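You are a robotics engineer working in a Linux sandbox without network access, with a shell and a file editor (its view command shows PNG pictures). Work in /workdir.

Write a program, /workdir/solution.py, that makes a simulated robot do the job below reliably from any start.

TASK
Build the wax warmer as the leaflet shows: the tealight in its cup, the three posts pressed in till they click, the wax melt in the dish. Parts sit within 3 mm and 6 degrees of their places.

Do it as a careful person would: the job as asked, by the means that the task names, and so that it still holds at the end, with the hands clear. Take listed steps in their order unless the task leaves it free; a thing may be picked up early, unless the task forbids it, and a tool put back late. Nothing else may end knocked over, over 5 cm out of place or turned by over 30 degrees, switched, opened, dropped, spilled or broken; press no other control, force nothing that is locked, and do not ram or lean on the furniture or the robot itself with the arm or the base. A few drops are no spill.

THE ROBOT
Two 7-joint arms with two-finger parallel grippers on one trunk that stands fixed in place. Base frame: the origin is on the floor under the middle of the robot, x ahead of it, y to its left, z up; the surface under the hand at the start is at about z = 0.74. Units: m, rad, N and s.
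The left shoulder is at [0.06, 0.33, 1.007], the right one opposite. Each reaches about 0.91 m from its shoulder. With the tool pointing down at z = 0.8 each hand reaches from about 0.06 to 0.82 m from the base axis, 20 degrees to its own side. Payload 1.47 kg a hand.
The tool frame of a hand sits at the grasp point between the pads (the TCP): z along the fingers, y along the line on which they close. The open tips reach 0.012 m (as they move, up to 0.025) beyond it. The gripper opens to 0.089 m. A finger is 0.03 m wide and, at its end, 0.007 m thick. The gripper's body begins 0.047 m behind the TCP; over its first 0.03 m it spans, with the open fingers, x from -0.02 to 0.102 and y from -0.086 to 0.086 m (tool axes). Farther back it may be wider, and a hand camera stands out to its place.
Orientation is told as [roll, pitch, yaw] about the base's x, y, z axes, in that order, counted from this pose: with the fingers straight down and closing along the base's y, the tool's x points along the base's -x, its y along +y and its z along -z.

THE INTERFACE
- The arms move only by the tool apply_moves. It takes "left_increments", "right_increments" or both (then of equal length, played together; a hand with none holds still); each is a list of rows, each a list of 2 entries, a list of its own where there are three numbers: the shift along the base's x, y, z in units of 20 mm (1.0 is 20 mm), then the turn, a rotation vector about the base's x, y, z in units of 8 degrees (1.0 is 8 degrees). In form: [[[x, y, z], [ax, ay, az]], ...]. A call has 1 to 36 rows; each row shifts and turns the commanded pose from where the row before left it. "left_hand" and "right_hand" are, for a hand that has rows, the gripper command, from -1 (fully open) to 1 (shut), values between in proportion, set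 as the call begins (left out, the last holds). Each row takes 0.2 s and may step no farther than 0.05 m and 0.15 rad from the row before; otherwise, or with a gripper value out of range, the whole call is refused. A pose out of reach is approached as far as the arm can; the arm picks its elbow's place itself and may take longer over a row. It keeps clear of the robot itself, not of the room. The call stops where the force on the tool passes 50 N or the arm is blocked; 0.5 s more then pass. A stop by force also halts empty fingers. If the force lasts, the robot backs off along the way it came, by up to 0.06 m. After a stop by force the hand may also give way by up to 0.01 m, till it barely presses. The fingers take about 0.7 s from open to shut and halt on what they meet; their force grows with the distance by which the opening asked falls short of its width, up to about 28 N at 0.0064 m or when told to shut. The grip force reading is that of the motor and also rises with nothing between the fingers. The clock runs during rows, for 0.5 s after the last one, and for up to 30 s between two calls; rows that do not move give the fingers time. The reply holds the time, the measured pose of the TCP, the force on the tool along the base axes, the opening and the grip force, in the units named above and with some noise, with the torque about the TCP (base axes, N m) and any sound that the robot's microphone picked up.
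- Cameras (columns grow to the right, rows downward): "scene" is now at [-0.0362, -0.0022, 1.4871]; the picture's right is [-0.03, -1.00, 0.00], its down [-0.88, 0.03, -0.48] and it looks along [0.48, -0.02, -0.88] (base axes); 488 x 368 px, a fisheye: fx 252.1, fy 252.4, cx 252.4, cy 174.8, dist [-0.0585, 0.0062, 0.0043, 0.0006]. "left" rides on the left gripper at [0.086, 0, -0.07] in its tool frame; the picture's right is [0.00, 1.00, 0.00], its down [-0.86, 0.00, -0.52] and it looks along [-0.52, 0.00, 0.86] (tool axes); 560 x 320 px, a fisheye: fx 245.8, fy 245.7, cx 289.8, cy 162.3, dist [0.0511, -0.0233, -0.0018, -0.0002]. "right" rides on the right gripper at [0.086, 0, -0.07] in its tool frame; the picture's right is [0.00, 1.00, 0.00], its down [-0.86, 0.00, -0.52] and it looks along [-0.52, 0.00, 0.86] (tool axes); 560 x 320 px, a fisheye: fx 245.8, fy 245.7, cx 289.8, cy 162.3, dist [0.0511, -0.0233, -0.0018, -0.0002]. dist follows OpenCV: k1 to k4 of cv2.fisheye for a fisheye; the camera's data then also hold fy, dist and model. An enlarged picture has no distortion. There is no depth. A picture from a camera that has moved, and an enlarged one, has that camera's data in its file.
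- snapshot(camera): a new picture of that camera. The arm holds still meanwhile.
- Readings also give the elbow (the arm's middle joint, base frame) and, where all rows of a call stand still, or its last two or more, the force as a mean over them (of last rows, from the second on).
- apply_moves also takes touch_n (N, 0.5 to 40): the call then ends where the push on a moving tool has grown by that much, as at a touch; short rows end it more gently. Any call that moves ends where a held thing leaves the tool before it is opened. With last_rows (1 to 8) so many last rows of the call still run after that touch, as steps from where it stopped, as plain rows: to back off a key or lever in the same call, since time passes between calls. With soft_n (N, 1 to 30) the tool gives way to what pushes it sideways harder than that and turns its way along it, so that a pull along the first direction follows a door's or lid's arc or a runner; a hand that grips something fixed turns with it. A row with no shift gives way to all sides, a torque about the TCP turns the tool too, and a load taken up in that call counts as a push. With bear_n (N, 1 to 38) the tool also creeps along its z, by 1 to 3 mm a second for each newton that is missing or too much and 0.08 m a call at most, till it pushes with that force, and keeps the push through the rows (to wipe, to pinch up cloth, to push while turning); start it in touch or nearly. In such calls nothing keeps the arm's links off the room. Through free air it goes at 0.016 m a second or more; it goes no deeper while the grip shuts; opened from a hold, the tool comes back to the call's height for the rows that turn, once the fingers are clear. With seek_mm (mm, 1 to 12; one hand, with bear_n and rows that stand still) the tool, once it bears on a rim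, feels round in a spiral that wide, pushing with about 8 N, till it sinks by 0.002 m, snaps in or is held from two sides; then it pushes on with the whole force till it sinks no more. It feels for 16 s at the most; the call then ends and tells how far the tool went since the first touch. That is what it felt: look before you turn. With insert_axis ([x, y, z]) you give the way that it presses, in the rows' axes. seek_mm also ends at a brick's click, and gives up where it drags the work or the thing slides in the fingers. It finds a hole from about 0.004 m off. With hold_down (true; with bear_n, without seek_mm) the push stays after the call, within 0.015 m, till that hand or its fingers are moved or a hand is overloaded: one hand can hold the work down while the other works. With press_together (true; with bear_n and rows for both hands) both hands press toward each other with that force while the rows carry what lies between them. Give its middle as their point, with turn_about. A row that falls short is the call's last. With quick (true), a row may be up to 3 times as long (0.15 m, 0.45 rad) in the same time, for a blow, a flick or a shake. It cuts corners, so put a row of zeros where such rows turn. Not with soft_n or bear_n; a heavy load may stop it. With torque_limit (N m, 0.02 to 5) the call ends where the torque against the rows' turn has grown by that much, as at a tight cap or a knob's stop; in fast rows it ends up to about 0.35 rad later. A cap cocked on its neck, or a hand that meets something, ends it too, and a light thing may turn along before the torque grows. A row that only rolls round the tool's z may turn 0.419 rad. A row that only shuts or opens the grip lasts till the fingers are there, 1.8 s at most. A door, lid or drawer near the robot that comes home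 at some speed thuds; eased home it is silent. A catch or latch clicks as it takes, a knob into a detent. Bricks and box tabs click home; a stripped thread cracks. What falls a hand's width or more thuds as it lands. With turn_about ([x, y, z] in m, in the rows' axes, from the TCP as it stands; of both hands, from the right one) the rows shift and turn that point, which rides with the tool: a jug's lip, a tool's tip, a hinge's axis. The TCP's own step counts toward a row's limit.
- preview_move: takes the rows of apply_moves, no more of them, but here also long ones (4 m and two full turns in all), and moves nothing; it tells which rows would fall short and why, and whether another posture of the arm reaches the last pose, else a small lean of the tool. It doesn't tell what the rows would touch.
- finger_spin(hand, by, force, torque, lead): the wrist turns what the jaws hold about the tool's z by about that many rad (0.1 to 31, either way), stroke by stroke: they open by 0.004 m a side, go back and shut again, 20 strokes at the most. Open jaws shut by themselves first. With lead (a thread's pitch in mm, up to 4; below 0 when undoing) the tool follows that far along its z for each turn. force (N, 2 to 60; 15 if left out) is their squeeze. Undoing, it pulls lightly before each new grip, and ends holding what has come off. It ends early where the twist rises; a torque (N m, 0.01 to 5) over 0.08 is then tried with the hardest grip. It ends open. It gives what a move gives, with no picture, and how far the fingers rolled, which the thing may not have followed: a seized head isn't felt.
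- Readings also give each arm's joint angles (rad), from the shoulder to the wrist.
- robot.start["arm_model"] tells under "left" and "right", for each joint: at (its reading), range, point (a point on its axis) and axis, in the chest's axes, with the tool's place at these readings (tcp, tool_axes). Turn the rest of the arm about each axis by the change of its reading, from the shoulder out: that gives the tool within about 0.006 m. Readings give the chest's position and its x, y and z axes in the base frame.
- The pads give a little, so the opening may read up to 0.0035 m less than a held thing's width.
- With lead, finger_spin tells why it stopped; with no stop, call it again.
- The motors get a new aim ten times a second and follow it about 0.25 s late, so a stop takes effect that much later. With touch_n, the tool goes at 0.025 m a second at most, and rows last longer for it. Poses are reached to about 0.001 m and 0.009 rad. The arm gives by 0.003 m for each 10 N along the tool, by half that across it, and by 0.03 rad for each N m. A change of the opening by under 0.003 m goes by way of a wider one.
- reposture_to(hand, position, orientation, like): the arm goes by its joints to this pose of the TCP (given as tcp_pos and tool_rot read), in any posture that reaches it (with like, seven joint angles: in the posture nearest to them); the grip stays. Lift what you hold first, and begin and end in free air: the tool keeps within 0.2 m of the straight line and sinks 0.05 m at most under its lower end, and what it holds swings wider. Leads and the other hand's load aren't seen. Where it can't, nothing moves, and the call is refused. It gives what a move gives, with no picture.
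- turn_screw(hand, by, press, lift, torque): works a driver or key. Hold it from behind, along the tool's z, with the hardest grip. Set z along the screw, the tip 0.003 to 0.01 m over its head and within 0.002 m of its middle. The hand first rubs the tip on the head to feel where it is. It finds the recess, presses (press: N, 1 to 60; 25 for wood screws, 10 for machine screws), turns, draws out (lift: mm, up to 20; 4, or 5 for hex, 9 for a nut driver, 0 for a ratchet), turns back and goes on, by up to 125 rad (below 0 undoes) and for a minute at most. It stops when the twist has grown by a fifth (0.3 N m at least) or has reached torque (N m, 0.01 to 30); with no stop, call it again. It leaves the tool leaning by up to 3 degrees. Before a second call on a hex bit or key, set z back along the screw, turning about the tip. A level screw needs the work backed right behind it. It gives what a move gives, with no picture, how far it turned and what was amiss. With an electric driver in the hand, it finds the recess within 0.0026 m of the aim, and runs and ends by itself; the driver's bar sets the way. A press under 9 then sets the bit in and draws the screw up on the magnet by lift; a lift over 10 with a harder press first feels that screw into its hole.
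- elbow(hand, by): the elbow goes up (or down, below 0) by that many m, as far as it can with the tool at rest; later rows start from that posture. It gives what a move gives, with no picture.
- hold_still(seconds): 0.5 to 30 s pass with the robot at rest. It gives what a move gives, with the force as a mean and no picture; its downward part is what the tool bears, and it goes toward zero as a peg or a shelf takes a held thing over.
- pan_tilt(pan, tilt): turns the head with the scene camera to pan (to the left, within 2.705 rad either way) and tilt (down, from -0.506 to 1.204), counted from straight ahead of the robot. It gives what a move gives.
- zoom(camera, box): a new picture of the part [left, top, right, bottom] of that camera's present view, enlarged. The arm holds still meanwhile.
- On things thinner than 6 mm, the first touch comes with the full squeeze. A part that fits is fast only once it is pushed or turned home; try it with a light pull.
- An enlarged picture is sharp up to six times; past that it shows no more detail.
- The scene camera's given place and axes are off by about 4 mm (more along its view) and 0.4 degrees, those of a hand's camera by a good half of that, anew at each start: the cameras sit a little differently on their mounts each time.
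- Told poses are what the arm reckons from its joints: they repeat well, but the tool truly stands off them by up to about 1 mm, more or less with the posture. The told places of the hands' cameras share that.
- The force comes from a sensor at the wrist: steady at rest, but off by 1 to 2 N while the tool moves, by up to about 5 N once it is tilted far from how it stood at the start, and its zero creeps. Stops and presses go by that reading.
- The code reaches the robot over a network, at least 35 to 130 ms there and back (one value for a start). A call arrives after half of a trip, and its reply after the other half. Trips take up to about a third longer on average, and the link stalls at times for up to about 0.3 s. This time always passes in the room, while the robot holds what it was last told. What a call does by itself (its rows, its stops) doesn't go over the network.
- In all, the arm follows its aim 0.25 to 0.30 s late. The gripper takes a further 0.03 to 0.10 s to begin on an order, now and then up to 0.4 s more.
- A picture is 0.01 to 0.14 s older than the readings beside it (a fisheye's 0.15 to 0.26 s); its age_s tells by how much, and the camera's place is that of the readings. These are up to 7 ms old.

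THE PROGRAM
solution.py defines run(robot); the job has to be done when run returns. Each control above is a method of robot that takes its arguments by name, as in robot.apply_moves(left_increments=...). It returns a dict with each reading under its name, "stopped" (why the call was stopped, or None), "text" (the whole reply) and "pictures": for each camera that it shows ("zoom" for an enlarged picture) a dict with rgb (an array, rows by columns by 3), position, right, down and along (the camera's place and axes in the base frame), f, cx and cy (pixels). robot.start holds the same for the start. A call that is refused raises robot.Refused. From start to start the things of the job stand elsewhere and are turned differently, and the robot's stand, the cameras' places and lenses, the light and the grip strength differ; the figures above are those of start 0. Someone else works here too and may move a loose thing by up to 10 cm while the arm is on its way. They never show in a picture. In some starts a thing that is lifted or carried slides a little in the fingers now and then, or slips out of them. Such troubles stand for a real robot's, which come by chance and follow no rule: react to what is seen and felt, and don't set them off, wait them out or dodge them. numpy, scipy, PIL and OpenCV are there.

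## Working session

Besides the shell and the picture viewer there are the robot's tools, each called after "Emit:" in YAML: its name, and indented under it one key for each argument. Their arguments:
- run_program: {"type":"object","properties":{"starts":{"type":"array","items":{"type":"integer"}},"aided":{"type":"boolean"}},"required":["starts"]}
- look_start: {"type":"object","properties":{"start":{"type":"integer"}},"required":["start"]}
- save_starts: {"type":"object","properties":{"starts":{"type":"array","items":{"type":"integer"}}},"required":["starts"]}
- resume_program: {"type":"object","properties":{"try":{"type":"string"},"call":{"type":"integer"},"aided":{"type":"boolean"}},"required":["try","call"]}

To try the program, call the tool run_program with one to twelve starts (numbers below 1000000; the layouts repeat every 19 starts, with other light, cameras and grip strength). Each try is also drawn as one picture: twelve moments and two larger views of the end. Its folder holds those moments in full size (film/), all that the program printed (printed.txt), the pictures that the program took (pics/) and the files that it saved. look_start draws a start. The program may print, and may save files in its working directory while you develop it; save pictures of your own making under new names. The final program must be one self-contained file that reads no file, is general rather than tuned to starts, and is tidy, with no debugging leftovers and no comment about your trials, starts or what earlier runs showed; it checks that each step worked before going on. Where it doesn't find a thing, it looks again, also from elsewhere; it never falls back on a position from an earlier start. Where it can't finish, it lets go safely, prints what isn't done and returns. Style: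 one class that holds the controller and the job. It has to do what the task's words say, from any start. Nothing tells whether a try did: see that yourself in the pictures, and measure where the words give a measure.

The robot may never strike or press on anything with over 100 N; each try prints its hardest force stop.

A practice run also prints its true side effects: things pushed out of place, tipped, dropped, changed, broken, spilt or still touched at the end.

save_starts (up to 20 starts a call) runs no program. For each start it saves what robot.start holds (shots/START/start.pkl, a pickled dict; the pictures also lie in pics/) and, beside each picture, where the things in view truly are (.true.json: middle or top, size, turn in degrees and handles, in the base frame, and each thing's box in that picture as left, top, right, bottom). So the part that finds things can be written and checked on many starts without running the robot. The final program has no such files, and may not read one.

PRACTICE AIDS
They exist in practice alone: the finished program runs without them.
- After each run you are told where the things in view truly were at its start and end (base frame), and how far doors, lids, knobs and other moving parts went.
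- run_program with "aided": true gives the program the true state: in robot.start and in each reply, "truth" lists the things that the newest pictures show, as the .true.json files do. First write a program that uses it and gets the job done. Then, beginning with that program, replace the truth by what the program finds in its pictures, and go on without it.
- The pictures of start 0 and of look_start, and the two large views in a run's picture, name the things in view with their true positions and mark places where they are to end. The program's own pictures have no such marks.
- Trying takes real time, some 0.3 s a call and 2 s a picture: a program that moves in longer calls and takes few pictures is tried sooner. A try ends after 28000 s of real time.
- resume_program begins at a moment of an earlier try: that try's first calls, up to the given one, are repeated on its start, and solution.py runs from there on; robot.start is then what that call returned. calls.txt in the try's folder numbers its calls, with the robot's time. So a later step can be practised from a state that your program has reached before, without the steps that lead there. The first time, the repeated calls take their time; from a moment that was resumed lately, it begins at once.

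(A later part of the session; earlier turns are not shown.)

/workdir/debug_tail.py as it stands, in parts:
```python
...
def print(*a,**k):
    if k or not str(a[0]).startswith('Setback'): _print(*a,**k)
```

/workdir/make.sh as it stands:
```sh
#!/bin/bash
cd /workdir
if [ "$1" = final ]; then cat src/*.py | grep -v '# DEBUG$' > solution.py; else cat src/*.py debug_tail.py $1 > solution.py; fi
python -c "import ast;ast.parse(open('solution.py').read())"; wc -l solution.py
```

```bash
cd /workdir && sed -n 371,710p src/g_job.py
```

```text
        self.parked.discard(idle)
        with suppress(Setback):
            self.move(idle, [pointed(camera, unit(middle - camera[:3, 3])) @ inverse(CAMERA_MOUNT)])
        view = self.hand_view(idle, middle - 0.025 * UP, 0.09)
        view.screens.append(gripper_screen(shifted(self.tool(hand), self.bias[hand]), self.opening(hand)))
        frame, score = self.base_in(view)
        self.note("sidebase", score, np.round(difference(frame, self.base.frame)[0] / MM, 1))  # DEBUG
        if score > FOUND:
            view.frame = shifted(view.frame, difference(frame, self.base.frame)[0])
        return self.seen_past(view, part)

    def measure_grasp(self, hand, part, grasp):
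        """Where the tool is in the held part's frame, as the part may have slid in the fingers."""
        middle = transform(self.tool(hand) @ inverse(grasp), middle_of(part.kind))
        own = self.hand_view(hand, middle, size_of(part.kind) + 0.02)
        side = self.side_view(hand, part, middle)
        self.keep("held", kind=part.kind, own=own, side=side, grasp=grasp, hand=hand)  # DEBUG
        part.frame = held_pose(part.kind, own.tool @ inverse(grasp), own, side)
        self.note("held", *LAST, np.round(difference(own.tool @ inverse(grasp), part.frame)[0] / MM, 1), part=part, view=own)  # DEBUG
        self.note("side", part=part, view=side)  # DEBUG
        return inverse(part.frame) @ own.tool

    # ------------------------------------------------------------------------ planning

    def placements(self, kind, goal, grasp):
        """The tool poses that put a part down at a goal, raised where the fingers must stay higher."""
        fingertips = transform(grasp, pad_points(KINDS[kind].width * MM))[:, 2].min()
        gap = max(0.0, KINDS[kind].guard * MM - fingertips) if goal.seat is not None else 0.0
        frame = goal.frame if goal.seat is None else self.base.frame @ pose(goal.seat + gap * UP)
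        return frame @ turns_of(KINDS[kind].step) @ grasp, gap

    def fits(self, part, tool, play, strict):
        """Whether the gripper has room to close and open there."""
        width = KINDS[part.kind].width * MM
        points = np.concatenate([pad_points(width), gripper_points(width + play)])
        margins = (play / 2 - 2.6 * MM, 0.5 * MM) if strict else (-0.3 * MM, -4 * MM)
        return self.is_clear(transform(tool, points), part, *margins)

    def plan(self, part, goals, hands):
        """The easiest hand, grasp, goal and placement by which the part gets to one of the goals."""
        poses, costs = grasps(part.kind)
        picks = part.frame @ poses
        for failed in part.failed:
            costs = costs + 4.0 * (np.abs(picks[:, :3, 1] @ failed[:3, 1]) > 0.93)
        has_room = cache(lambda k, strict: self.fits(part, picks[k], 0.011, strict))
        for goal, strict, hand in product(goals, (True, False), hands):
            efforts = costs + strain(self.arms[hand], picks)
            usable = [k for k in np.flatnonzero(np.isfinite(efforts)) if has_room(k, strict)]
            if not usable:
                continue
            places = np.array([self.placements(part.kind, goal, poses[k])[0] for k in usable])
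            efforts = efforts[usable, None] + strain(self.arms[hand], places)
            verdicts, followed = {}, 0
            for row, column in zip(*np.unravel_index(np.argsort(efforts, axis=None), efforts.shape)):
                if np.isinf(efforts[row, column]) or followed > 150:
                    break
                pick, place = picks[usable[row]], places[row, column]
                key, descent = tuple(np.round(place, 4).flat), [shifted(place, 0.05 * UP), place]
                if key not in verdicts:
                    verdicts[key] = self.fits(part, place, 0.006, strict) and self.can_follow(hand, descent)
                if verdicts[key]:
                    followed += 1
                    if self.can_follow(hand, [shifted(pick, 0.05 * UP), pick, *descent]):
                        self.note("plan", hand, strict, followed, round(efforts[row, column], 1), "lean", round(angle(-pick[:3, 2], UP)), round(angle(-place[:3, 2], UP)), "cost", costs[usable[row]])  # DEBUG
                        return Record(hand=hand, grasp=poses[usable[row]], goal=goal, place=place)
        return None

    def seats_for(self, part):
        """The free seats for a part on the base, those farthest from the robot first."""
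        seats = [seat for seat in np.array(SEATS[part.kind]) * MM
                 if not any(np.array_equal(seat, other.seat) for other in self.parts)]
        return [Record(seat=seat) for seat in sorted(seats, key=lambda seat: -transform(self.base.frame, seat)[0])]

    def free_places(self, part):
        """Goals on the bare table, within easy reach of both hands, to put a part down for a new grip."""
        tilts = [-90] if part.kind == "post" else [90, 103] if part.frame[2, 2] < -0.4 else [0, 20, 40]
        stances = [pose(turn=(0, np.radians(tilt), 0)) @ pose(-middle_of(part.kind)) for tilt in tilts]
        spots = np.array(list(product(np.arange(0.34, 0.7, 0.04), np.arange(-0.32, 0.33, 0.04), [TABLE_Z])))
        spots = sorted((spot for spot in spots if self.is_clear(spot + skin("base") + 0.003 * UP, None, 0.015, 0.0)),
                       key=lambda spot: np.hypot(spot[0] - 0.52, spot[1] / 2))
        return [Record(seat=None, frame=pose(spot - UP * lowest_point(part.kind, stance)) @ yawed(turn) @ stance)
                for turn, stance, spot in product((0, 50, -50, 100, -100), stances, spots[:6:2])]

    def way_out(self, part):
        """The free slide that leaves the most room to grip a part. A lying post only slides lengthwise."""
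        points, picks = transform(part.frame, skin(part.kind)), part.frame @ grasps(part.kind)[0]

        def room(slide):
            swept = np.concatenate([points + share * slide for share in (0.3, 0.6, 1)])
            return (self.is_clear(swept + 0.003 * UP, part, -0.002, 0.0),
                    sum(self.fits(part, shifted(pick, slide), 0.011, True) for pick in picks if pick[2, 2] < -0.8))

        turns = turns_of(180 if part.kind == "post" else 45)[:, :3, :3]
        return max(turns @ unit(part.frame[:3, 2] * (1, 1, 0)) * 0.045, key=room)

    # ------------------------------------------------------------------------ handling a part

    def lower(self, hand, path, touch, beyond=0.0, step=0.002):
        """Goes by feel along a path, and that far beyond it. Gives the height by which it stays above."""
        *waypoints, goal = path
        self.aim[hand] = self.tool(hand)
        self.move(hand, [*waypoints, shifted(goal, -beyond * UP)], step=step, touch=touch)
        return self.tool(hand)[2, 3] + self.bias[hand][2] - goal[2, 3]

    def pick_up(self, hand, part, grasp):
        width = KINDS[part.kind].width * MM
        outward = part.frame[:3, 2] if part.frame[2, 2] > 0.85 else UP
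        away = outward * (0.058 if part.kind == "post" else APPROACH)
        self.travel(hand, shifted(part.frame @ grasp, away), width + 0.011)
        view = self.seen_past(self.hand_view(hand, self.middle(part), size_of(part.kind) + 0.015), part)
        frame, score = search(part.kind, [part.frame], view, 0.004, freedom((1, 1, 0.3), 0.7))
        self.note("check", score, part=Record(kind=part.kind, frame=frame), view=view)  # DEBUG
        if score < LIKELY:
            part.decoys = [self.middle(part)]
            raise Setback(f"the {part.kind} has moved")
        part.frame, pick = frame, frame @ grasp
        part.failed.append(pick)
        if self.lower(hand, [shifted(pick, away), pick], touch=4, step=0.003) > 0.003:
            raise Setback(f"the fingers met something beside the {part.kind}")
        self.move(hand, [], opening=0.0)
        self.note("grip", self.opening(hand), self.readings[f"{hand}_grip_force"], np.round(difference(pick, shifted(self.tool(hand), self.bias[hand]))[0] / MM, 1), self.readings[f"{hand}_contact_force"])  # DEBUG
        self.check_hold(hand, part)
        part.failed.pop()
        part.pressed = False
        self.move(hand, [shifted(pick, APPROACH * outward)], step=0.008)

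    def holds(self, hand, part):
        misfit = abs(self.opening(hand) + MM - KINDS[part.kind].width * MM)
        return self.readings[f"{hand}_grip_force"] > 5 and misfit < 0.004

    def check_hold(self, hand, part):
        if not self.holds(hand, part):
            raise Setback(f"the {part.kind} isn't between the fingers")

    def carry(self, hand, part, grasp, place):
        """Takes the held part low over the table, and up and over its goal at the end."""
        slide = SLIDE * extent(part.kind)[1]
        held = [transform(inverse(grasp), skin(part.kind)) - sunk * place[2, :3] for sunk in (0, slide)]
        body = np.concatenate([gripper_points(KINDS[part.kind].width * MM), *held])
        level = shifted(place, UP * (self.aim[hand][2, 3] - place[2, 3]))
        arch = self.route(self.aim[hand], level, body, part)
        try:
            self.follow(hand, arch, shifted(place, (APPROACH + slide) * UP), 0.025)
        finally:
            part.frame = self.tool(hand) @ inverse(grasp)
        self.check_hold(hand, part)

    def line_up(self, hand, part, plan):
        """Looks at the held part and at its goal till the one is right above the other."""
        for _ in range(4):
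            if plan.goal.seat is not None:
                self.measure_base(hand)
            plan.grasp = self.measure_grasp(hand, part, plan.grasp)
            places, gap = self.placements(part.kind, plan.goal, plan.grasp)
            places = sorted(places, key=lambda place: np.linalg.norm(difference(plan.place, place)[1]))
            place = next((place for place in places
                          if self.fits(part, place, 0.006, False) and self.can_follow(hand, [place])), None)
            if place is None:
                raise Setback(f"the {part.kind} can't be put in as it is held")
            shift, turn = difference(plan.place, place)
            plan.place = place
            if np.linalg.norm(shift[:2]) < 0.005 and np.linalg.norm(turn) < 0.07:
                return gap
            self.carry(hand, part, plan.grasp, place)
        raise Setback(f"the {part.kind} keeps shifting")

    def push_in(self, hand, part, path):
        """Presses the held post into its socket, on and on while it goes in. Tells whether it is home."""
        self.sounds = ""
        for force in (8, 12, 15):
            short, path = self.lower(hand, path, touch=force, beyond=0.006), path[-1:]
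            self.note("down", "post", "gap", 0, "short", round(short / MM, 1), self.sounds, self.readings[f"{hand}_contact_force"])  # DEBUG
            part.pressed = self.heard_click()
            if part.pressed or not -0.004 < short < 0.0115:
                break
        return part.pressed

    def put_down(self, hand, part, plan):
        """Lowers the held part onto its goal by feel; a post is pressed till it clicks."""
        self.carry(hand, part, plan.grasp, plan.place)
        for _ in range(3):
            gap = self.line_up(hand, part, plan)
            self.move(hand, [shifted(plan.place, 0.022 * UP)], step=0.004)
            path = [shifted(plan.place, 0.02 * UP), plan.place]
            if part.kind == "post" and plan.goal.seat is not None and gap < MM:
                is_down = self.push_in(hand, part, path)
            else:
                is_down = self.lower(hand, path, touch=4, beyond=0.0 if gap > MM else 0.002) < 0.0025
                self.note("down", is_down, "gap", round(gap / MM, 1), "short", round((self.tool(hand)[2, 3] + self.bias[hand][2] - plan.place[2, 3]) / MM, 1), self.readings[f"{hand}_contact_force"])  # DEBUG
            if is_down or not self.move(hand, [shifted(plan.place, APPROACH * UP)], step=0.002, touch=5):
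                return self.let_go(hand)
        raise Setback(f"the {part.kind} doesn't go in")

    def let_go(self, hand):
        self.move(hand, [], opening=self.opening(hand) + 0.0065)
        self.move(hand, [shifted(self.aim[hand], self.bias[hand] + 0.055 * UP)], step=0.012)

    def put_back(self, hand, part, grasp, origin):
        """Frees the hand after a setback: what it holds goes back, or at least down till it rests."""
        way_back = Record(grasp=grasp, goal=Record(seat=None, frame=origin), place=origin @ grasp)
        with suppress(*FAILURES):
            if self.holds(hand, part):
                return self.put_down(hand, part, way_back)
        with suppress(Setback):
            if self.holds(hand, part):
                self.lower(hand, [self.aim[hand]], touch=3, beyond=self.aim[hand][2, 3] - TABLE_Z)
        self.let_go(hand)

    def bring(self, part):
        """One go at bringing a part to its seat, or to where it can be gripped better."""
        if self.base_is_lost:
            self.find(self.base)
            self.base_is_lost = False
        hand = self.find(part)
        seats = self.seats_for(part)
        astray = transform(self.base.frame, seats[0].seat + middle_of(part.kind)) - self.middle(part)
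        if part.kind == "melt" and np.linalg.norm(astray) < 0.025 and not part.pressed:
            return self.press(hand, part, astray * (1, 1, 0), 3)
        hands = sorted(HANDS, key=lambda other: other != hand)
        plan = self.plan(part, seats, hands) or self.plan(part, self.free_places(part), hands)
        if plan is None:
            return self.press(hand, part, self.way_out(part), 3)
        self.work_with(plan.hand)
        origin = part.frame
        try:
            self.pick_up(plan.hand, part, plan.grasp)
            origin = part.frame
            self.put_down(plan.hand, part, plan)
        except FAILURES:
            self.put_back(plan.hand, part, plan.grasp, origin)
            raise

    def look_at_seat(self, part, seat):
        """Gives the hand that looked and how far the part is off its seat, if it sits level there."""
        middle = transform(self.base.frame, seat + middle_of(part.kind))
        hand = self.go_look(part, middle, 0.2)
        self.measure_base(hand)
        expected = self.base.frame @ pose(seat)
        view = self.seen_past(self.hand_view(hand, middle, size_of(part.kind) + 0.02), part)
        self.keep("seat", kind=part.kind, view=view, expected=expected)  # DEBUG
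        guesses = expected @ turns_of(KINDS[part.kind].step)[:3]
        frame, score = search(part.kind, guesses, view, 0.006, freedom((3, 3, 1), 3))
        frame = with_true_top(part.kind, frame, view)
        shift, tilt = frame[:3, 3] - expected[:3, 3], angle(frame[:3, 2], expected[:3, 2])
        self.note("seated", score, np.round(shift / MM, 1), round(tilt, 1), part=Record(kind=part.kind, frame=frame), view=view)  # DEBUG
        if score < FOUND or tilt > 5 or np.linalg.norm(shift) > 0.006:
            raise Setback(f"the {part.kind} isn't in its seat")
        part.frame = frame
        return hand, shift

    def press(self, hand, part, slide, force):
        """Presses on the part's top with shut fingers and slides it along."""
        top = np.append(self.middle(part)[:2], transform(part.frame, skin(part.kind))[:, 2].max())
        tools = [hand_pose(top, heading, lean) @ pose((0.3 * lean * MM, 0, -tip_reach(0)))
                 for heading, lean in product(range(0, 360, 15), (0, 15, 30, 45))]
        for tool in sorted(tools, key=lambda tool: float(strain(self.arms[hand], tool))):
            points = transform(tool, gripper_points(0))
            if self.is_clear(np.concatenate([points, points + slide]), part, MM, 0) and self.can_follow(hand, [tool]):
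                break
        else:
            raise Setback(f"the fingers can't get at the {part.kind}")
        self.travel(hand, shifted(tool, 0.015 * UP), 0.0)
        self.move(hand, [])
        self.lower(hand, [tool], touch=force, beyond=0.014, step=0.001)
        self.note("press", slide, round(angle(-tool[:3, 2], UP)), self.readings[f"{hand}_contact_force"])  # DEBUG
        start = shifted(self.aim[hand], self.bias[hand] - 0.8 * MM * UP)
        self.move(hand, [start, shifted(start, slide)], step=max(0.5 * MM, np.linalg.norm(slide) / 25), touch=10)
        self.move(hand, [shifted(self.aim[hand], 0.04 * UP)], step=0.012)
        part.frame, part.pressed = shifted(part.frame, slide), True

    def settle(self, part):
        """Checks that the part sits right. A post that hasn't clicked is pressed; the melt is centred."""
        if not self.is_at_base(part):
            return
        seat = min((goal.seat for goal in self.seats_for(part)),
                   key=lambda seat: np.linalg.norm(transform(self.base.frame, seat) - part.frame[:3, 3]))
        for force, tolerance in zip((9, 18, None, None), np.array((1.3, 1.6, 2, 2.8)) * MM):
            hand, shift = self.look_at_seat(part, seat)
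            if part.kind == "post" and force and not part.pressed:
                self.sounds = ""
                self.press(hand, part, np.zeros(3), force)
                part.pressed = self.heard_click()
            elif part.kind == "melt" and np.linalg.norm(shift[:2]) > tolerance:
                self.press(hand, part, -shift * (1, 1, 0), 2)
            elif part.kind == "post" or np.linalg.norm(shift) < 2.8 * MM:
                part.seat = seat
                return
        raise Setback(f"the {part.kind} doesn't sit right")

    # ------------------------------------------------------------------------ the whole job

    def get_ready(self):
        """Learns how the cameras sit and what stands where."""
        for hand in HANDS:
            self.park(hand)
            self.calibrate_hand_camera(hand)
        self.call("pan_tilt", pan=0, tilt=0.85)
        views = self.scene_views()
        tint = chart(views)
        self.relief = relief(tint, covered_by([], None))
        if self.spot(self.base, views, tint, []):
            rough = self.base.frame
            with suppress(Setback):
                self.inspect(self.base, self.middle(self.base))
                self.cameras["scene"].correction = pose(difference(rough, self.base.frame)[0] @ views[0].frame[:3, :3])
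                self.base_is_lost = False
        self.survey(self.base)
        self.holders = [part.frame for part in self.parts if part.kind == "post" and part.frame is not None]

    def attempt(self, step, *arguments):
        try:
            step(*arguments)
        except FAILURES as setback:
            print(f"Setback: {setback}")
            self.note("SETBACK", setback)  # DEBUG

    def install(self, part):
        for _ in range(TRIES):
            self.attempt(self.bring, part)
            self.attempt(self.settle, part)
            if part.seat is not None:
                return True
        return False

    def build(self):
        self.attempt(self.get_ready)
        if all(self.install(part) for part in self.parts):
            print("The wax warmer is built.")
        else:
            print("Not done: not in place are", ", ".join(part.kind for part in self.parts if part.seat is None))
        for hand in HANDS:
            self.attempt(self.park, hand)


def run(robot):
    WaxWarmerJob(robot).build()
```

```bash
cd /workdir && ./make.sh final && grep -n -i -E 'debug|truth|open\(|pickle|self\.note\(|self\.keep|LAST' solution.py | head; awk 'length>120' solution.py | wc -l; python -m pyflakes solution.py 2>&1 | head; cp solution.py old/final_v1.py
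```

```text
1492 solution.py
1119:        last = np.array([0.6, 0, TABLE_Z]) if part.frame is None else np.append(self.middle(part)[:2], TABLE_Z)
1130:        for place in sorted([last, *grid], key=lambda place: np.linalg.norm(place - last)):
0
python3.13: No module named pyflakes
```

Emit:
run_program:
  starts: [200,201,202,203,204,205,206,207,208,209]

```text
start 200: the program ran to its end; ended at 500 s after 268 calls; force stops 0; side effects: none; picture: runs/036_start200/film.png
truly, at the start (base frame, m): warmer base middle [0.702, -0.071, 0.76], turned -17.0 degrees; amber candle cup middle [0.523, -0.046, 0.747], turned -129.0 degrees; white tealight middle [0.629, -0.302, 0.761], turned 71.0 degrees; three-armed ring middle [0.593, 0.167, 0.754], turned 178.0 degrees; melt dish middle [0.761, -0.362, 0.761], turned -80.0 degrees; flower wax melt middle [0.673, -0.417, 0.749], turned -88.0 degrees; brass post middle [0.737, 0.215, 0.794], turned 90.0 degrees; brass post middle [0.737, 0.155, 0.794], turned 90.0 degrees; brass post middle [0.737, 0.095, 0.794], turned 90.0 degrees; dish board middle [0.675, -0.285, 0.744], turned -90.0 degrees; teal t-shirt middle [0.673, 0.484, 0.79], its own corners (two of the hem, then the upper outer ends) [[0.772, 0.441, 0.746], [0.74, 0.46, 0.745], [0.77, 0.524, 0.775], [0.77, 0.509, 0.748]], the middle of its top edge [0.615, 0.506, 0.822], 12% lying open; washing basket middle [0.67, 0.49, 0.782], turned -90.0 degrees
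truly, at the end (base frame, m): warmer base middle [0.702, -0.071, 0.76], turned -17.0 degrees; amber candle cup middle [0.702, -0.071, 0.773], turned -116.0 degrees; white tealight middle [0.702, -0.071, 0.782], turned 100.0 degrees; three-armed ring middle [0.691, -0.073, 0.849], turned 103.0 degrees; melt dish middle [0.702, -0.07, 0.859], turned -51.0 degrees; flower wax melt middle [0.702, -0.071, 0.867], turned -47.0 degrees; brass post middle [0.715, -0.029, 0.812], turned 73.0 degrees; brass post middle [0.732, -0.103, 0.812], turned 73.0 degrees; brass post middle [0.659, -0.081, 0.812], turned 73.0 degrees; teal t-shirt middle [0.673, 0.484, 0.79], its own corners (two of the hem, then the upper outer ends) [[0.772, 0.441, 0.746], [0.74, 0.46, 0.745], [0.77, 0.524, 0.775], [0.77, 0.509, 0.748]], the middle of its top edge [0.615, 0.506, 0.822], 12% lying open; washing basket middle [0.67, 0.49, 0.782], turned -90.0 degrees; dish board middle [0.675, -0.285, 0.744], turned -90.0 degrees; folded teal t-shirt middle [0.729, -0.629, 0.769], turned -89.0 degrees
Setback: stopped in row 4 (right hand): the held thing left the tool; the commanded pose is now the measured one
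The wax warmer is built.

start 201: the program ran to its end; ended at 492 s after 258 calls; force stops 0; side effects: none; picture: runs/036_start201/film.png
truly, at the start (base frame, m): warmer base middle [0.615, -0.03, 0.76], turned -85.0 degrees; amber candle cup middle [0.729, -0.114, 0.747], turned 13.0 degrees; white tealight middle [0.641, -0.169, 0.761], turned -31.0 degrees; three-armed ring middle [0.485, -0.057, 0.745], turned -94.0 degrees; melt dish middle [0.667, -0.242, 0.761], turned 10.0 degrees; flower wax melt middle [0.591, -0.367, 0.749], turned -20.0 degrees; brass post middle [0.687, 0.265, 0.794], turned 90.0 degrees; brass post middle [0.687, 0.205, 0.794], turned 90.0 degrees; brass post middle [0.687, 0.145, 0.794], turned 90.0 degrees; teal t-shirt middle [0.623, 0.534, 0.79], its own corners (two of the hem, then the upper outer ends) [[0.722, 0.491, 0.746], [0.69, 0.51, 0.745], [0.72, 0.574, 0.775], [0.72, 0.559, 0.748]], the middle of its top edge [0.564, 0.556, 0.822], 12% lying open; dish board middle [0.625, -0.235, 0.744], turned -90.0 degrees; washing basket middle [0.62, 0.54, 0.782], turned -90.0 degrees
truly, at the end (base frame, m): warmer base middle [0.615, -0.029, 0.76], turned -86.0 degrees; amber candle cup middle [0.616, -0.029, 0.773], turned 18.0 degrees; white tealight middle [0.616, -0.029, 0.782], turned -12.0 degrees; three-armed ring middle [0.627, -0.028, 0.849], turned -86.0 degrees; melt dish middle [0.616, -0.029, 0.859], turned 30.0 degrees; flower wax melt middle [0.616, -0.029, 0.867], turned 19.0 degrees; brass post middle [0.596, -0.069, 0.812], turned 49.0 degrees; brass post middle [0.659, -0.026, 0.812], turned 65.0 degrees; brass post middle [0.59, 0.007, 0.812], turned 79.0 degrees;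 teal t-shirt middle [0.623, 0.534, 0.79], its own corners (two of the hem, then the upper outer ends) [[0.722, 0.491, 0.746], [0.69, 0.51, 0.745], [0.72, 0.574, 0.775], [0.72, 0.559, 0.748]], the middle of its top edge [0.564, 0.556, 0.822], 12% lying open; washing basket middle [0.62, 0.54, 0.782], turned -90.0 degrees; folded teal t-shirt middle [0.679, -0.579, 0.769], turned -89.0 degrees; dish board middle [0.625, -0.235, 0.744], turned -90.0 degrees; folded teal t-shirt middle [0.696, -0.574, 0.749], turned -91.0 degrees; post board middle [0.625, 0.205, 0.754], turned -90.0 degrees
The wax warmer is built.

start 202: the program ran to its end; ended at 476 s after 263 calls; force stops 0; side effects: none; picture: runs/036_start202/film.png
truly, at the start (base frame, m): warmer base middle [0.581, -0.082, 0.76], turned -88.0 degrees; amber candle cup middle [0.55, -0.236, 0.755], turned -34.0 degrees; white tealight middle [0.63, -0.461, 0.752], turned 118.0 degrees; three-armed ring middle [0.404, -0.071, 0.745], turned 31.0 degrees; melt dish middle [0.504, -0.321, 0.761], turned -6.0 degrees; flower wax melt middle [0.388, -0.216, 0.749], turned -96.0 degrees; brass post middle [0.637, 0.165, 0.794], turned 90.0 degrees; brass post middle [0.637, 0.105, 0.794], turned 90.0 degrees; brass post middle [0.637, 0.045, 0.794], turned 90.0 degrees; dish board middle [0.575, -0.335, 0.744], turned -90.0 degrees; teal t-shirt middle [0.573, 0.434, 0.79], its own corners (two of the hem, then the upper outer ends) [[0.672, 0.391, 0.746], [0.64, 0.41, 0.745], [0.67, 0.474, 0.775], [0.67, 0.459, 0.748]], the middle of its top edge [0.515, 0.456, 0.822], 12% lying open; washing basket middle [0.57, 0.44, 0.782], turned -90.0 degrees
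truly, at the end (base frame, m): warmer base middle [0.581, -0.082, 0.76], turned -88.0 degrees; amber candle cup middle [0.582, -0.081, 0.773], turned -21.0 degrees; white tealight middle [0.582, -0.081, 0.782], turned 163.0 degrees; three-armed ring middle [0.576, -0.072, 0.849], turned 32.0 degrees; melt dish middle [0.582, -0.081, 0.859], turned 26.0 degrees; flower wax melt middle [0.582, -0.081, 0.867], turned -88.0 degrees; brass post middle [0.561, -0.121, 0.812], turned 62.0 degrees; brass post middle [0.625, -0.08, 0.812], turned 77.0 degrees; brass post middle [0.558, -0.045, 0.812], turned 77.0 degrees; teal t-shirt middle [0.573, 0.434, 0.79], its own corners (two of the hem, then the upper outer ends) [[0.672, 0.391, 0.746], [0.64, 0.41, 0.745], [0.67, 0.474, 0.775], [0.67, 0.459, 0.748]], the middle of its top edge [0.515, 0.456, 0.822], 12% lying open; washing basket middle [0.57, 0.44, 0.782], turned -90.0 degrees; dish board middle [0.575, -0.335, 0.744], turned -90.0 degrees; folded teal t-shirt middle [0.629, -0.679, 0.769], turned -89.0 degrees; folded teal t-shirt middle [0.646, -0.674, 0.749], turned -91.0 degrees
Setback: the tealight has moved
The wax warmer is built.

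start 203: the program ran to its end; ended at 471 s after 258 calls; force stops 0; side effects: none; picture: runs/036_start203/film.png
truly, at the start (base frame, m): warmer base middle [0.587, 0.001, 0.76], turned 172.0 degrees; amber candle cup middle [0.368, -0.327, 0.747], turned 73.0 degrees; white tealight middle [0.536, -0.246, 0.761], turned 56.0 degrees; three-armed ring middle [0.382, 0.122, 0.745], turned -31.0 degrees; melt dish middle [0.615, -0.142, 0.761], turned 22.0 degrees; flower wax melt middle [0.461, -0.205, 0.754], turned 58.0 degrees; brass post middle [0.637, 0.265, 0.794], turned 90.0 degrees; brass post middle [0.637, 0.205, 0.794], turned 90.0 degrees; brass post middle [0.637, 0.145, 0.794], turned 90.0 degrees; dish board middle [0.575, -0.235, 0.744], turned -90.0 degrees; post board middle [0.575, 0.205, 0.754], turned -90.0 degrees
truly, at the end (base frame, m): warmer base middle [0.587, 0.001, 0.76], turned 172.0 degrees; amber candle cup middle [0.588, 0.001, 0.773], turned 50.0 degrees; white tealight middle [0.588, 0.001, 0.782], turned 75.0 degrees; three-armed ring middle [0.598, 0.005, 0.849], turned -68.0 degrees; melt dish middle [0.588, 0.002, 0.859], turned 45.0 degrees; flower wax melt middle [0.587, 0.001, 0.867], turned 7.0 degrees; brass post middle [0.581, -0.042, 0.812], turned 52.0 degrees; brass post middle [0.628, 0.017, 0.812], turned 82.0 degrees; brass post middle [0.553, 0.029, 0.812], turned 66.0 degrees; teal t-shirt middle [0.573, 0.534, 0.79], its own corners (two of the hem, then the upper outer ends) [[0.672, 0.491, 0.746], [0.64, 0.51, 0.745], [0.67, 0.574, 0.775], [0.67, 0.559, 0.748]], the middle of its top edge [0.514, 0.556, 0.822], 12% lying open; washing basket middle [0.57, 0.54, 0.782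], turned -90.0 degrees; folded teal t-shirt middle [0.629, -0.579, 0.769], turned -89.0 degrees; folded teal t-shirt middle [0.646, -0.574, 0.749], turned -91.0 degrees; dish board middle [0.575, -0.235, 0.744], turned -90.0 degrees; post board middle [0.575, 0.205, 0.754], turned -90.0 degrees
The wax warmer is built.

start 204: the program ran to its end; ended at 472 s after 253 calls; force stops 0; side effects: none; picture: runs/036_start204/film.png
truly, at the start (base frame, m): warmer base middle [0.471, -0.079, 0.76], turned -177.0 degrees; amber candle cup middle [0.629, -0.28, 0.756], turned -28.0 degrees; white tealight middle [0.527, -0.26, 0.761], turned 17.0 degrees; three-armed ring middle [0.392, 0.156, 0.748], turned 18.0 degrees; melt dish middle [0.39, -0.362, 0.752], turned 93.0 degrees; flower wax melt middle [0.583, -0.143, 0.749], turned -47.0 degrees; brass post middle [0.576, 0.214, 0.794], turned 101.0 degrees; brass post middle [0.587, 0.155, 0.794], turned 101.0 degrees; brass post middle [0.598, 0.096, 0.794], turned 101.0 degrees; post board middle [0.526, 0.144, 0.754], turned -79.0 degrees; dish board middle [0.579, -0.289, 0.744], turned -88.0 degrees; wax warmer leaflet middle [0.81, 0.071, 0.873], turned -105.0 degrees
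truly, at the end (base frame, m): warmer base middle [0.471, -0.079, 0.76], turned -177.0 degrees; amber candle cup middle [0.472, -0.078, 0.773], turned -14.0 degrees; white tealight middle [0.472, -0.078, 0.782], turned 36.0 degrees; three-armed ring middle [0.481, -0.073, 0.849], turned -57.0 degrees; melt dish middle [0.472, -0.078, 0.859], turned 126.0 degrees; flower wax melt middle [0.473, -0.078, 0.867], turned -26.0 degrees; brass post middle [0.474, -0.123, 0.812], turned 61.0 degrees; brass post middle [0.508, -0.055, 0.812], turned 73.0 degrees; brass post middle [0.432, -0.059, 0.812], turned 92.0 degrees; teal t-shirt middle [0.573, 0.484, 0.79], its own corners (two of the hem, then the upper outer ends) [[0.672, 0.441, 0.746], [0.64, 0.46, 0.745], [0.67, 0.524, 0.775], [0.67, 0.509, 0.748]], the middle of its top edge [0.515, 0.506, 0.822], 12% lying open; washing basket middle [0.57, 0.49, 0.782], turned -90.0 degrees; dish board middle [0.579, -0.289, 0.744], turned -88.0 degrees; folded teal t-shirt middle [0.629, -0.629, 0.769], turned -89.0 degrees; folded teal t-shirt middle [0.646, -0.624, 0.749], turned -91.0 degrees; post board middle [0.526, 0.144, 0.754], turned -79.0 degrees
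The wax warmer is built.

start 205: the program ran to its end; ended at 481 s after 257 calls; force stops 0; side effects: none; picture: runs/036_start205/film.png
truly, at the start (base frame, m): warmer base middle [0.598, 0.042, 0.76], turned -103.0 degrees; amber candle cup middle [0.478, -0.204, 0.756], turned -9.0 degrees; white tealight middle [0.474, 0.005, 0.752], turned 172.0 degrees; three-armed ring middle [0.513, 0.339, 0.754], turned -89.0 degrees; melt dish middle [0.666, -0.237, 0.761], turned -103.0 degrees; flower wax melt middle [0.559, -0.185, 0.758], turned -122.0 degrees; brass post middle [0.637, 0.315, 0.794], turned 90.0 degrees; brass post middle [0.637, 0.255, 0.794], turned 90.0 degrees; brass post middle [0.637, 0.195, 0.794], turned 90.0 degrees; post board middle [0.575, 0.255, 0.754], turned -90.0 degrees; teal t-shirt middle [0.573, 0.584, 0.79], its own corners (two of the hem, then the upper outer ends) [[0.672, 0.541, 0.746], [0.64, 0.56, 0.745], [0.67, 0.624, 0.775], [0.67, 0.609, 0.748]], the middle of its top edge [0.514, 0.606, 0.822], 12% lying open; dish board middle [0.575, -0.185, 0.744], turned -90.0 degrees; washing basket middle [0.57, 0.59, 0.782], turned -90.0 degrees; wax warmer leaflet middle [0.814, 0.076, 0.873], turned -94.0 degrees
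truly, at the end (base frame, m): warmer base middle [0.598, 0.042, 0.76], turned -103.0 degrees; amber candle cup middle [0.598, 0.041, 0.773], turned 9.0 degrees; white tealight middle [0.599, 0.042, 0.782], turned -174.0 degrees; three-armed ring middle [0.609, 0.039, 0.849], turned -103.0 degrees; melt dish middle [0.599, 0.042, 0.859], turned -86.0 degrees; flower wax melt middle [0.599, 0.041, 0.867], turned -103.0 degrees; brass post middle [0.569, 0.009, 0.812], turned 62.0 degrees; brass post middle [0.585, 0.084, 0.812], turned 62.0 degrees; brass post middle [0.641, 0.032, 0.812], turned 78.0 degrees; teal t-shirt middle [0.573, 0.584, 0.79], its own corners (two of the hem, then the upper outer ends) [[0.672, 0.541, 0.746], [0.64, 0.56, 0.745], [0.67, 0.624, 0.775], [0.67, 0.609, 0.748]], the middle of its top edge [0.514, 0.606, 0.822], 12% lying open; folded teal t-shirt middle [0.629, -0.529, 0.769], turned -89.0 degrees; washing basket middle [0.57, 0.59, 0.782], turned -90.0 degrees; folded teal t-shirt middle [0.646, -0.524, 0.749], turned -91.0 degrees; post board middle [0.575, 0.255, 0.754], turned -90.0 degrees; dish board middle [0.575, -0.185, 0.744], turned -90.0 degrees
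The wax warmer is built.

start 206: the program ran to its end; ended at 452 s after 249 calls; force stops 0; side effects: none; picture: runs/036_start206/film.png
truly, at the start (base frame, m): warmer base middle [0.702, -0.132, 0.76], turned -69.0 degrees; amber candle cup middle [0.755, -0.286, 0.756], turned 69.0 degrees; white tealight middle [0.55, -0.069, 0.752], turned 131.0 degrees; three-armed ring middle [0.562, 0.132, 0.752], turned -162.0 degrees; melt dish middle [0.665, -0.4, 0.761], turned 115.0 degrees; flower wax melt middle [0.553, -0.168, 0.749], turned 141.0 degrees; brass post middle [0.737, 0.165, 0.794], turned 90.0 degrees; brass post middle [0.737, 0.105, 0.794], turned 90.0 degrees; brass post middle [0.737, 0.045, 0.794], turned 90.0 degrees; post board middle [0.675, 0.105, 0.754], turned -90.0 degrees; dish board middle [0.684, -0.357, 0.744], turned -93.0 degrees; teal t-shirt middle [0.673, 0.434, 0.79], its own corners (two of the hem, then the upper outer ends) [[0.772, 0.391, 0.746], [0.74, 0.41, 0.745], [0.77, 0.474, 0.775], [0.77, 0.459, 0.748]], the middle of its top edge [0.615, 0.456, 0.822], 12% lying open
truly, at the end (base frame, m): warmer base middle [0.702, -0.132, 0.76], turned -69.0 degrees; amber candle cup middle [0.702, -0.133, 0.773], turned 90.0 degrees; white tealight middle [0.703, -0.133, 0.782], turned 122.0 degrees; three-armed ring middle [0.701, -0.143, 0.849], turned 170.0 degrees; melt dish middle [0.704, -0.132, 0.859], turned 151.0 degrees; flower wax melt middle [0.703, -0.132, 0.867], turned 141.0 degrees; brass post middle [0.743, -0.117, 0.812], turned 80.0 degrees; brass post middle [0.695, -0.176, 0.812], turned 80.0 degrees; brass post middle [0.668, -0.105, 0.812], turned 96.0 degrees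; teal t-shirt middle [0.673, 0.434, 0.79], its own corners (two of the hem, then the upper outer ends) [[0.772, 0.391, 0.746], [0.74, 0.41, 0.745], [0.77, 0.474, 0.775], [0.77, 0.459, 0.748]], the middle of its top edge [0.615, 0.456, 0.822], 12% lying open; washing basket middle [0.67, 0.44, 0.782], turned -90.0 degrees; dish board middle [0.684, -0.357, 0.744], turned -93.0 degrees
The wax warmer is built.

start 207: the program ran to its end; ended at 486 s after 256 calls; force stops 0; side effects: none; picture: runs/036_start207/film.png
truly, at the start (base frame, m): warmer base middle [0.497, 0.019, 0.76], turned 9.0 degrees; amber candle cup middle [0.556, -0.23, 0.756], turned 118.0 degrees; white tealight middle [0.385, -0.124, 0.752], turned 158.0 degrees; three-armed ring middle [0.666, -0.024, 0.745], turned -4.0 degrees; melt dish middle [0.66, -0.327, 0.761], turned 138.0 degrees; flower wax melt middle [0.6, -0.11, 0.749], turned -130.0 degrees; brass post middle [0.637, 0.265, 0.794], turned 90.0 degrees; brass post middle [0.637, 0.205, 0.794], turned 90.0 degrees; brass post middle [0.637, 0.145, 0.794], turned 90.0 degrees; dish board middle [0.584, -0.247, 0.744], turned -96.0 degrees; post board middle [0.575, 0.205, 0.754], turned -90.0 degrees
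truly, at the end (base frame, m): warmer base middle [0.497, 0.019, 0.76], turned 9.0 degrees; amber candle cup middle [0.496, 0.018, 0.773], turned 126.0 degrees; white tealight middle [0.497, 0.019, 0.782], turned 165.0 degrees; three-armed ring middle [0.495, 0.03, 0.849], turned 9.0 degrees; melt dish middle [0.498, 0.019, 0.859], turned 177.0 degrees; flower wax melt middle [0.498, 0.019, 0.867], turned -110.0 degrees; brass post middle [0.538, 0.003, 0.812], turned 54.0 degrees; brass post middle [0.463, -0.009, 0.812], turned 69.0 degrees; brass post middle [0.49, 0.062, 0.812], turned 69.0 degrees; teal t-shirt middle [0.573, 0.534, 0.79], its own corners (two of the hem, then the upper outer ends) [[0.672, 0.491, 0.746], [0.64, 0.51, 0.745], [0.67, 0.574, 0.775], [0.67, 0.559, 0.748]], the middle of its top edge [0.514, 0.556, 0.822], 12% lying open; washing basket middle [0.57, 0.54, 0.782], turned -90.0 degrees; folded teal t-shirt middle [0.629, -0.579, 0.769], turned -89.0 degrees; dish board middle [0.584, -0.247, 0.744], turned -96.0 degrees; folded teal t-shirt middle [0.646, -0.574, 0.749], turned -91.0 degrees; post board middle [0.575, 0.205, 0.754], turned -90.0 degrees
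The wax warmer is built.

start 208: the program ran to its end; ended at 544 s after 275 calls; force stops 0; side effects: none; picture: runs/036_start208/film.png
truly, at the start (base frame, m): warmer base middle [0.714, -0.028, 0.76], turned 100.0 degrees; amber candle cup middle [0.566, -0.202, 0.755], turned -105.0 degrees; white tealight middle [0.728, -0.333, 0.761], turned 53.0 degrees; three-armed ring middle [0.565, 0.016, 0.745], turned 121.0 degrees; melt dish middle [0.526, -0.337, 0.752], turned -75.0 degrees; flower wax melt middle [0.679, -0.188, 0.758], turned -170.0 degrees; brass post middle [0.737, 0.265, 0.794], turned 90.0 degrees; brass post middle [0.737, 0.205, 0.794], turned 90.0 degrees; brass post middle [0.737, 0.145, 0.794], turned 90.0 degrees; dish board middle [0.667, -0.257, 0.744], turned -96.0 degrees
truly, at the end (base frame, m): warmer base middle [0.714, -0.028, 0.76], turned 100.0 degrees; amber candle cup middle [0.714, -0.028, 0.773], turned -36.0 degrees; white tealight middle [0.715, -0.028, 0.782], turned 81.0 degrees; three-armed ring middle [0.704, -0.029, 0.849], turned 100.0 degrees; melt dish middle [0.715, -0.027, 0.859], turned -21.0 degrees; flower wax melt middle [0.715, -0.028, 0.867], turned -155.0 degrees; brass post middle [0.671, -0.035, 0.812], turned 56.0 degrees; brass post middle [0.729, 0.013, 0.812], turned 85.0 degrees; brass post middle [0.742, -0.062, 0.812], turned 70.0 degrees; teal t-shirt middle [0.673, 0.534, 0.79], its own corners (two of the hem, then the upper outer ends) [[0.772, 0.491, 0.746], [0.74, 0.51, 0.745], [0.77, 0.574, 0.775], [0.77, 0.559, 0.748]], the middle of its top edge [0.614, 0.556, 0.822], 12% lying open; washing basket middle [0.67, 0.54, 0.782], turned -90.0 degrees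; dish board middle [0.667, -0.257, 0.744], turned -96.0 degrees; folded teal t-shirt middle [0.729, -0.579, 0.769], turned -89.0 degrees; folded teal t-shirt middle [0.746, -0.574, 0.749], turned -91.0 degrees; post board middle [0.675, 0.205, 0.754], turned -90.0 degrees
Setback: the melt has moved
The wax warmer is built.

start 209: the program ran to its end; ended at 554 s after 284 calls; force stops 0; side effects: none; picture: runs/036_start209/film.png
truly, at the start (base frame, m): warmer base middle [0.655, -0.103, 0.76], turned -94.0 degrees; amber candle cup middle [0.505, -0.095, 0.747], turned -131.0 degrees; white tealight middle [0.765, -0.175, 0.752], turned -157.0 degrees; three-armed ring middle [0.471, 0.113, 0.745], turned -80.0 degrees; melt dish middle [0.728, -0.25, 0.761], turned 161.0 degrees; flower wax melt middle [0.533, -0.288, 0.749], turned -140.0 degrees; brass post middle [0.737, 0.165, 0.794], turned 90.0 degrees; brass post middle [0.737, 0.105, 0.794], turned 90.0 degrees; brass post middle [0.737, 0.045, 0.794], turned 90.0 degrees; post board middle [0.675, 0.105, 0.754], turned -90.0 degrees; dish board middle [0.675, -0.335, 0.744], turned -90.0 degrees; teal t-shirt middle [0.673, 0.434, 0.79], its own corners (two of the hem, then the upper outer ends) [[0.772, 0.391, 0.746], [0.74, 0.41, 0.745], [0.77, 0.474, 0.775], [0.77, 0.459, 0.748]], the middle of its top edge [0.615, 0.456, 0.822], 12% lying open; washing basket middle [0.67, 0.44, 0.782], turned -90.0 degrees
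truly, at the end (base frame, m): warmer base middle [0.655, -0.103, 0.76], turned -94.0 degrees; amber candle cup middle [0.655, -0.103, 0.773], turned -135.0 degrees; white tealight middle [0.654, -0.103, 0.782], turned -143.0 degrees; three-armed ring middle [0.666, -0.103, 0.849], turned -94.0 degrees; melt dish middle [0.655, -0.103, 0.859], turned 172.0 degrees; flower wax melt middle [0.656, -0.102, 0.867], turned -124.0 degrees; brass post middle [0.635, -0.063, 0.812], turned 70.0 degrees; brass post middle [0.698, -0.106, 0.812], turned 86.0 degrees; brass post middle [0.63, -0.139, 0.812], turned 86.0 degrees; teal t-shirt middle [0.673, 0.434, 0.79], its own corners (two of the hem, then the upper outer ends) [[0.772, 0.391, 0.746], [0.74, 0.41, 0.745], [0.77, 0.474, 0.775], [0.77, 0.459, 0.748]], the middle of its top edge [0.615, 0.456, 0.822], 12% lying open; washing basket middle [0.67, 0.44, 0.782], turned -90.0 degrees; dish board middle [0.675, -0.335, 0.744], turned -90.0 degrees
Setback: stopped in row 13 (right hand): the held thing left the tool; the commanded pose is now the measured one
Setback: stopped in row 6 (right hand): the held thing left the tool; the commanded pose is now the measured one
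The wax warmer is built.
```

```bash
cd /workdir && ls runs/036_start200 runs/036_start200/film && for d in runs/036_*; do echo $d $(grep -c -i -E 'snap|click' $d/calls.txt); done; head -5 runs/036_start200/calls.txt | cut -c1-200; ls runs/036_start200/pics | tail -6; cat mont.py
```

```text
runs/036_start200:
calls.txt
film
film.png
pics
printed.txt
solution.py

runs/036_start200/film:
00_0s.png
01_18s.png
02_54s.png
03_80s.png
04_107s.png
05_149s.png
06_193s.png
07_260s.png
08_312s.png
09_377s.png
10_453s.png
11_500s.png
runs/036_start200 11
runs/036_start201 10
runs/036_start202 11
runs/036_start203 10
runs/036_start204 10
runs/036_start205 10
runs/036_start206 10
runs/036_start207 10
runs/036_start208 11
runs/036_start209 12
1 3.9 s reposture_to
2 5.5 s apply_moves
3 5.5 s zoom
4 9.2 s reposture_to
5 10.8 s apply_moves
296_zoom.json
296_zoom.png
303_zoom.json
303_zoom.png
304_zoom.json
304_zoom.png
import sys
from PIL import Image, ImageDraw
def mont(files,out,cols=3,scale=1.0):
    ims=[Image.open(f).convert('RGB') for f in files]
    ims=[i.resize((int(i.width*scale),int(i.height*scale)),Image.LANCZOS) for i in ims]
    w=max(i.width for i in ims);h=max(i.height for i in ims)
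    W=Image.new('RGB',(w*cols,h*((len(ims)+cols-1)//cols)))
    for k,i in enumerate(ims):
        ImageDraw.Draw(i).text((2,2),files[k].replace('runs/','').replace('pics/',''),fill=(255,0,255))
        W.paste(i,((k%cols)*w,(k//cols)*h))
    W.save(out)
if __name__=='__main__':
    mont(sys.argv[4:],sys.argv[1],int(sys.argv[2]),float(sys.argv[3]))
```

View /workdir/runs/036_start209/film.png

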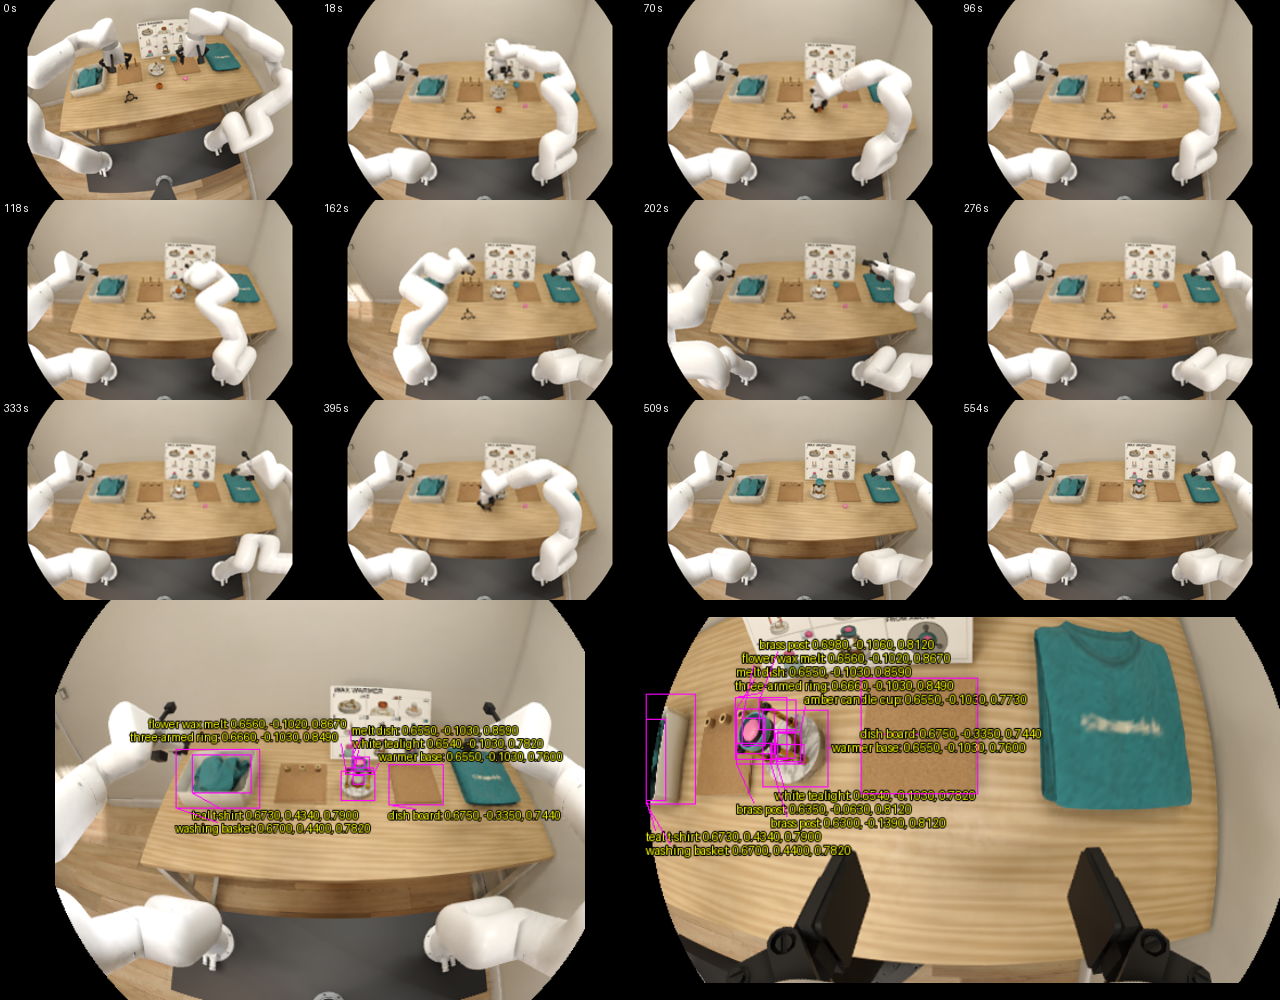

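```bash
cd /workdir && F=""; for d in runs/036_*; do F="$F $(ls $d/pics/*_zoom.png | tail -2 | head -1)"; done; python -c "
from PIL import Image;import sys
print(Image.open('$(echo $F | cut -d' ' -f1)').size)"; python mont.py pics/m.png 4 0.8 $F; grep -n -i -E 'stop|left the|heard|thud' runs/036_start209/calls.txt | head -30
```

```text
(560, 560)
```

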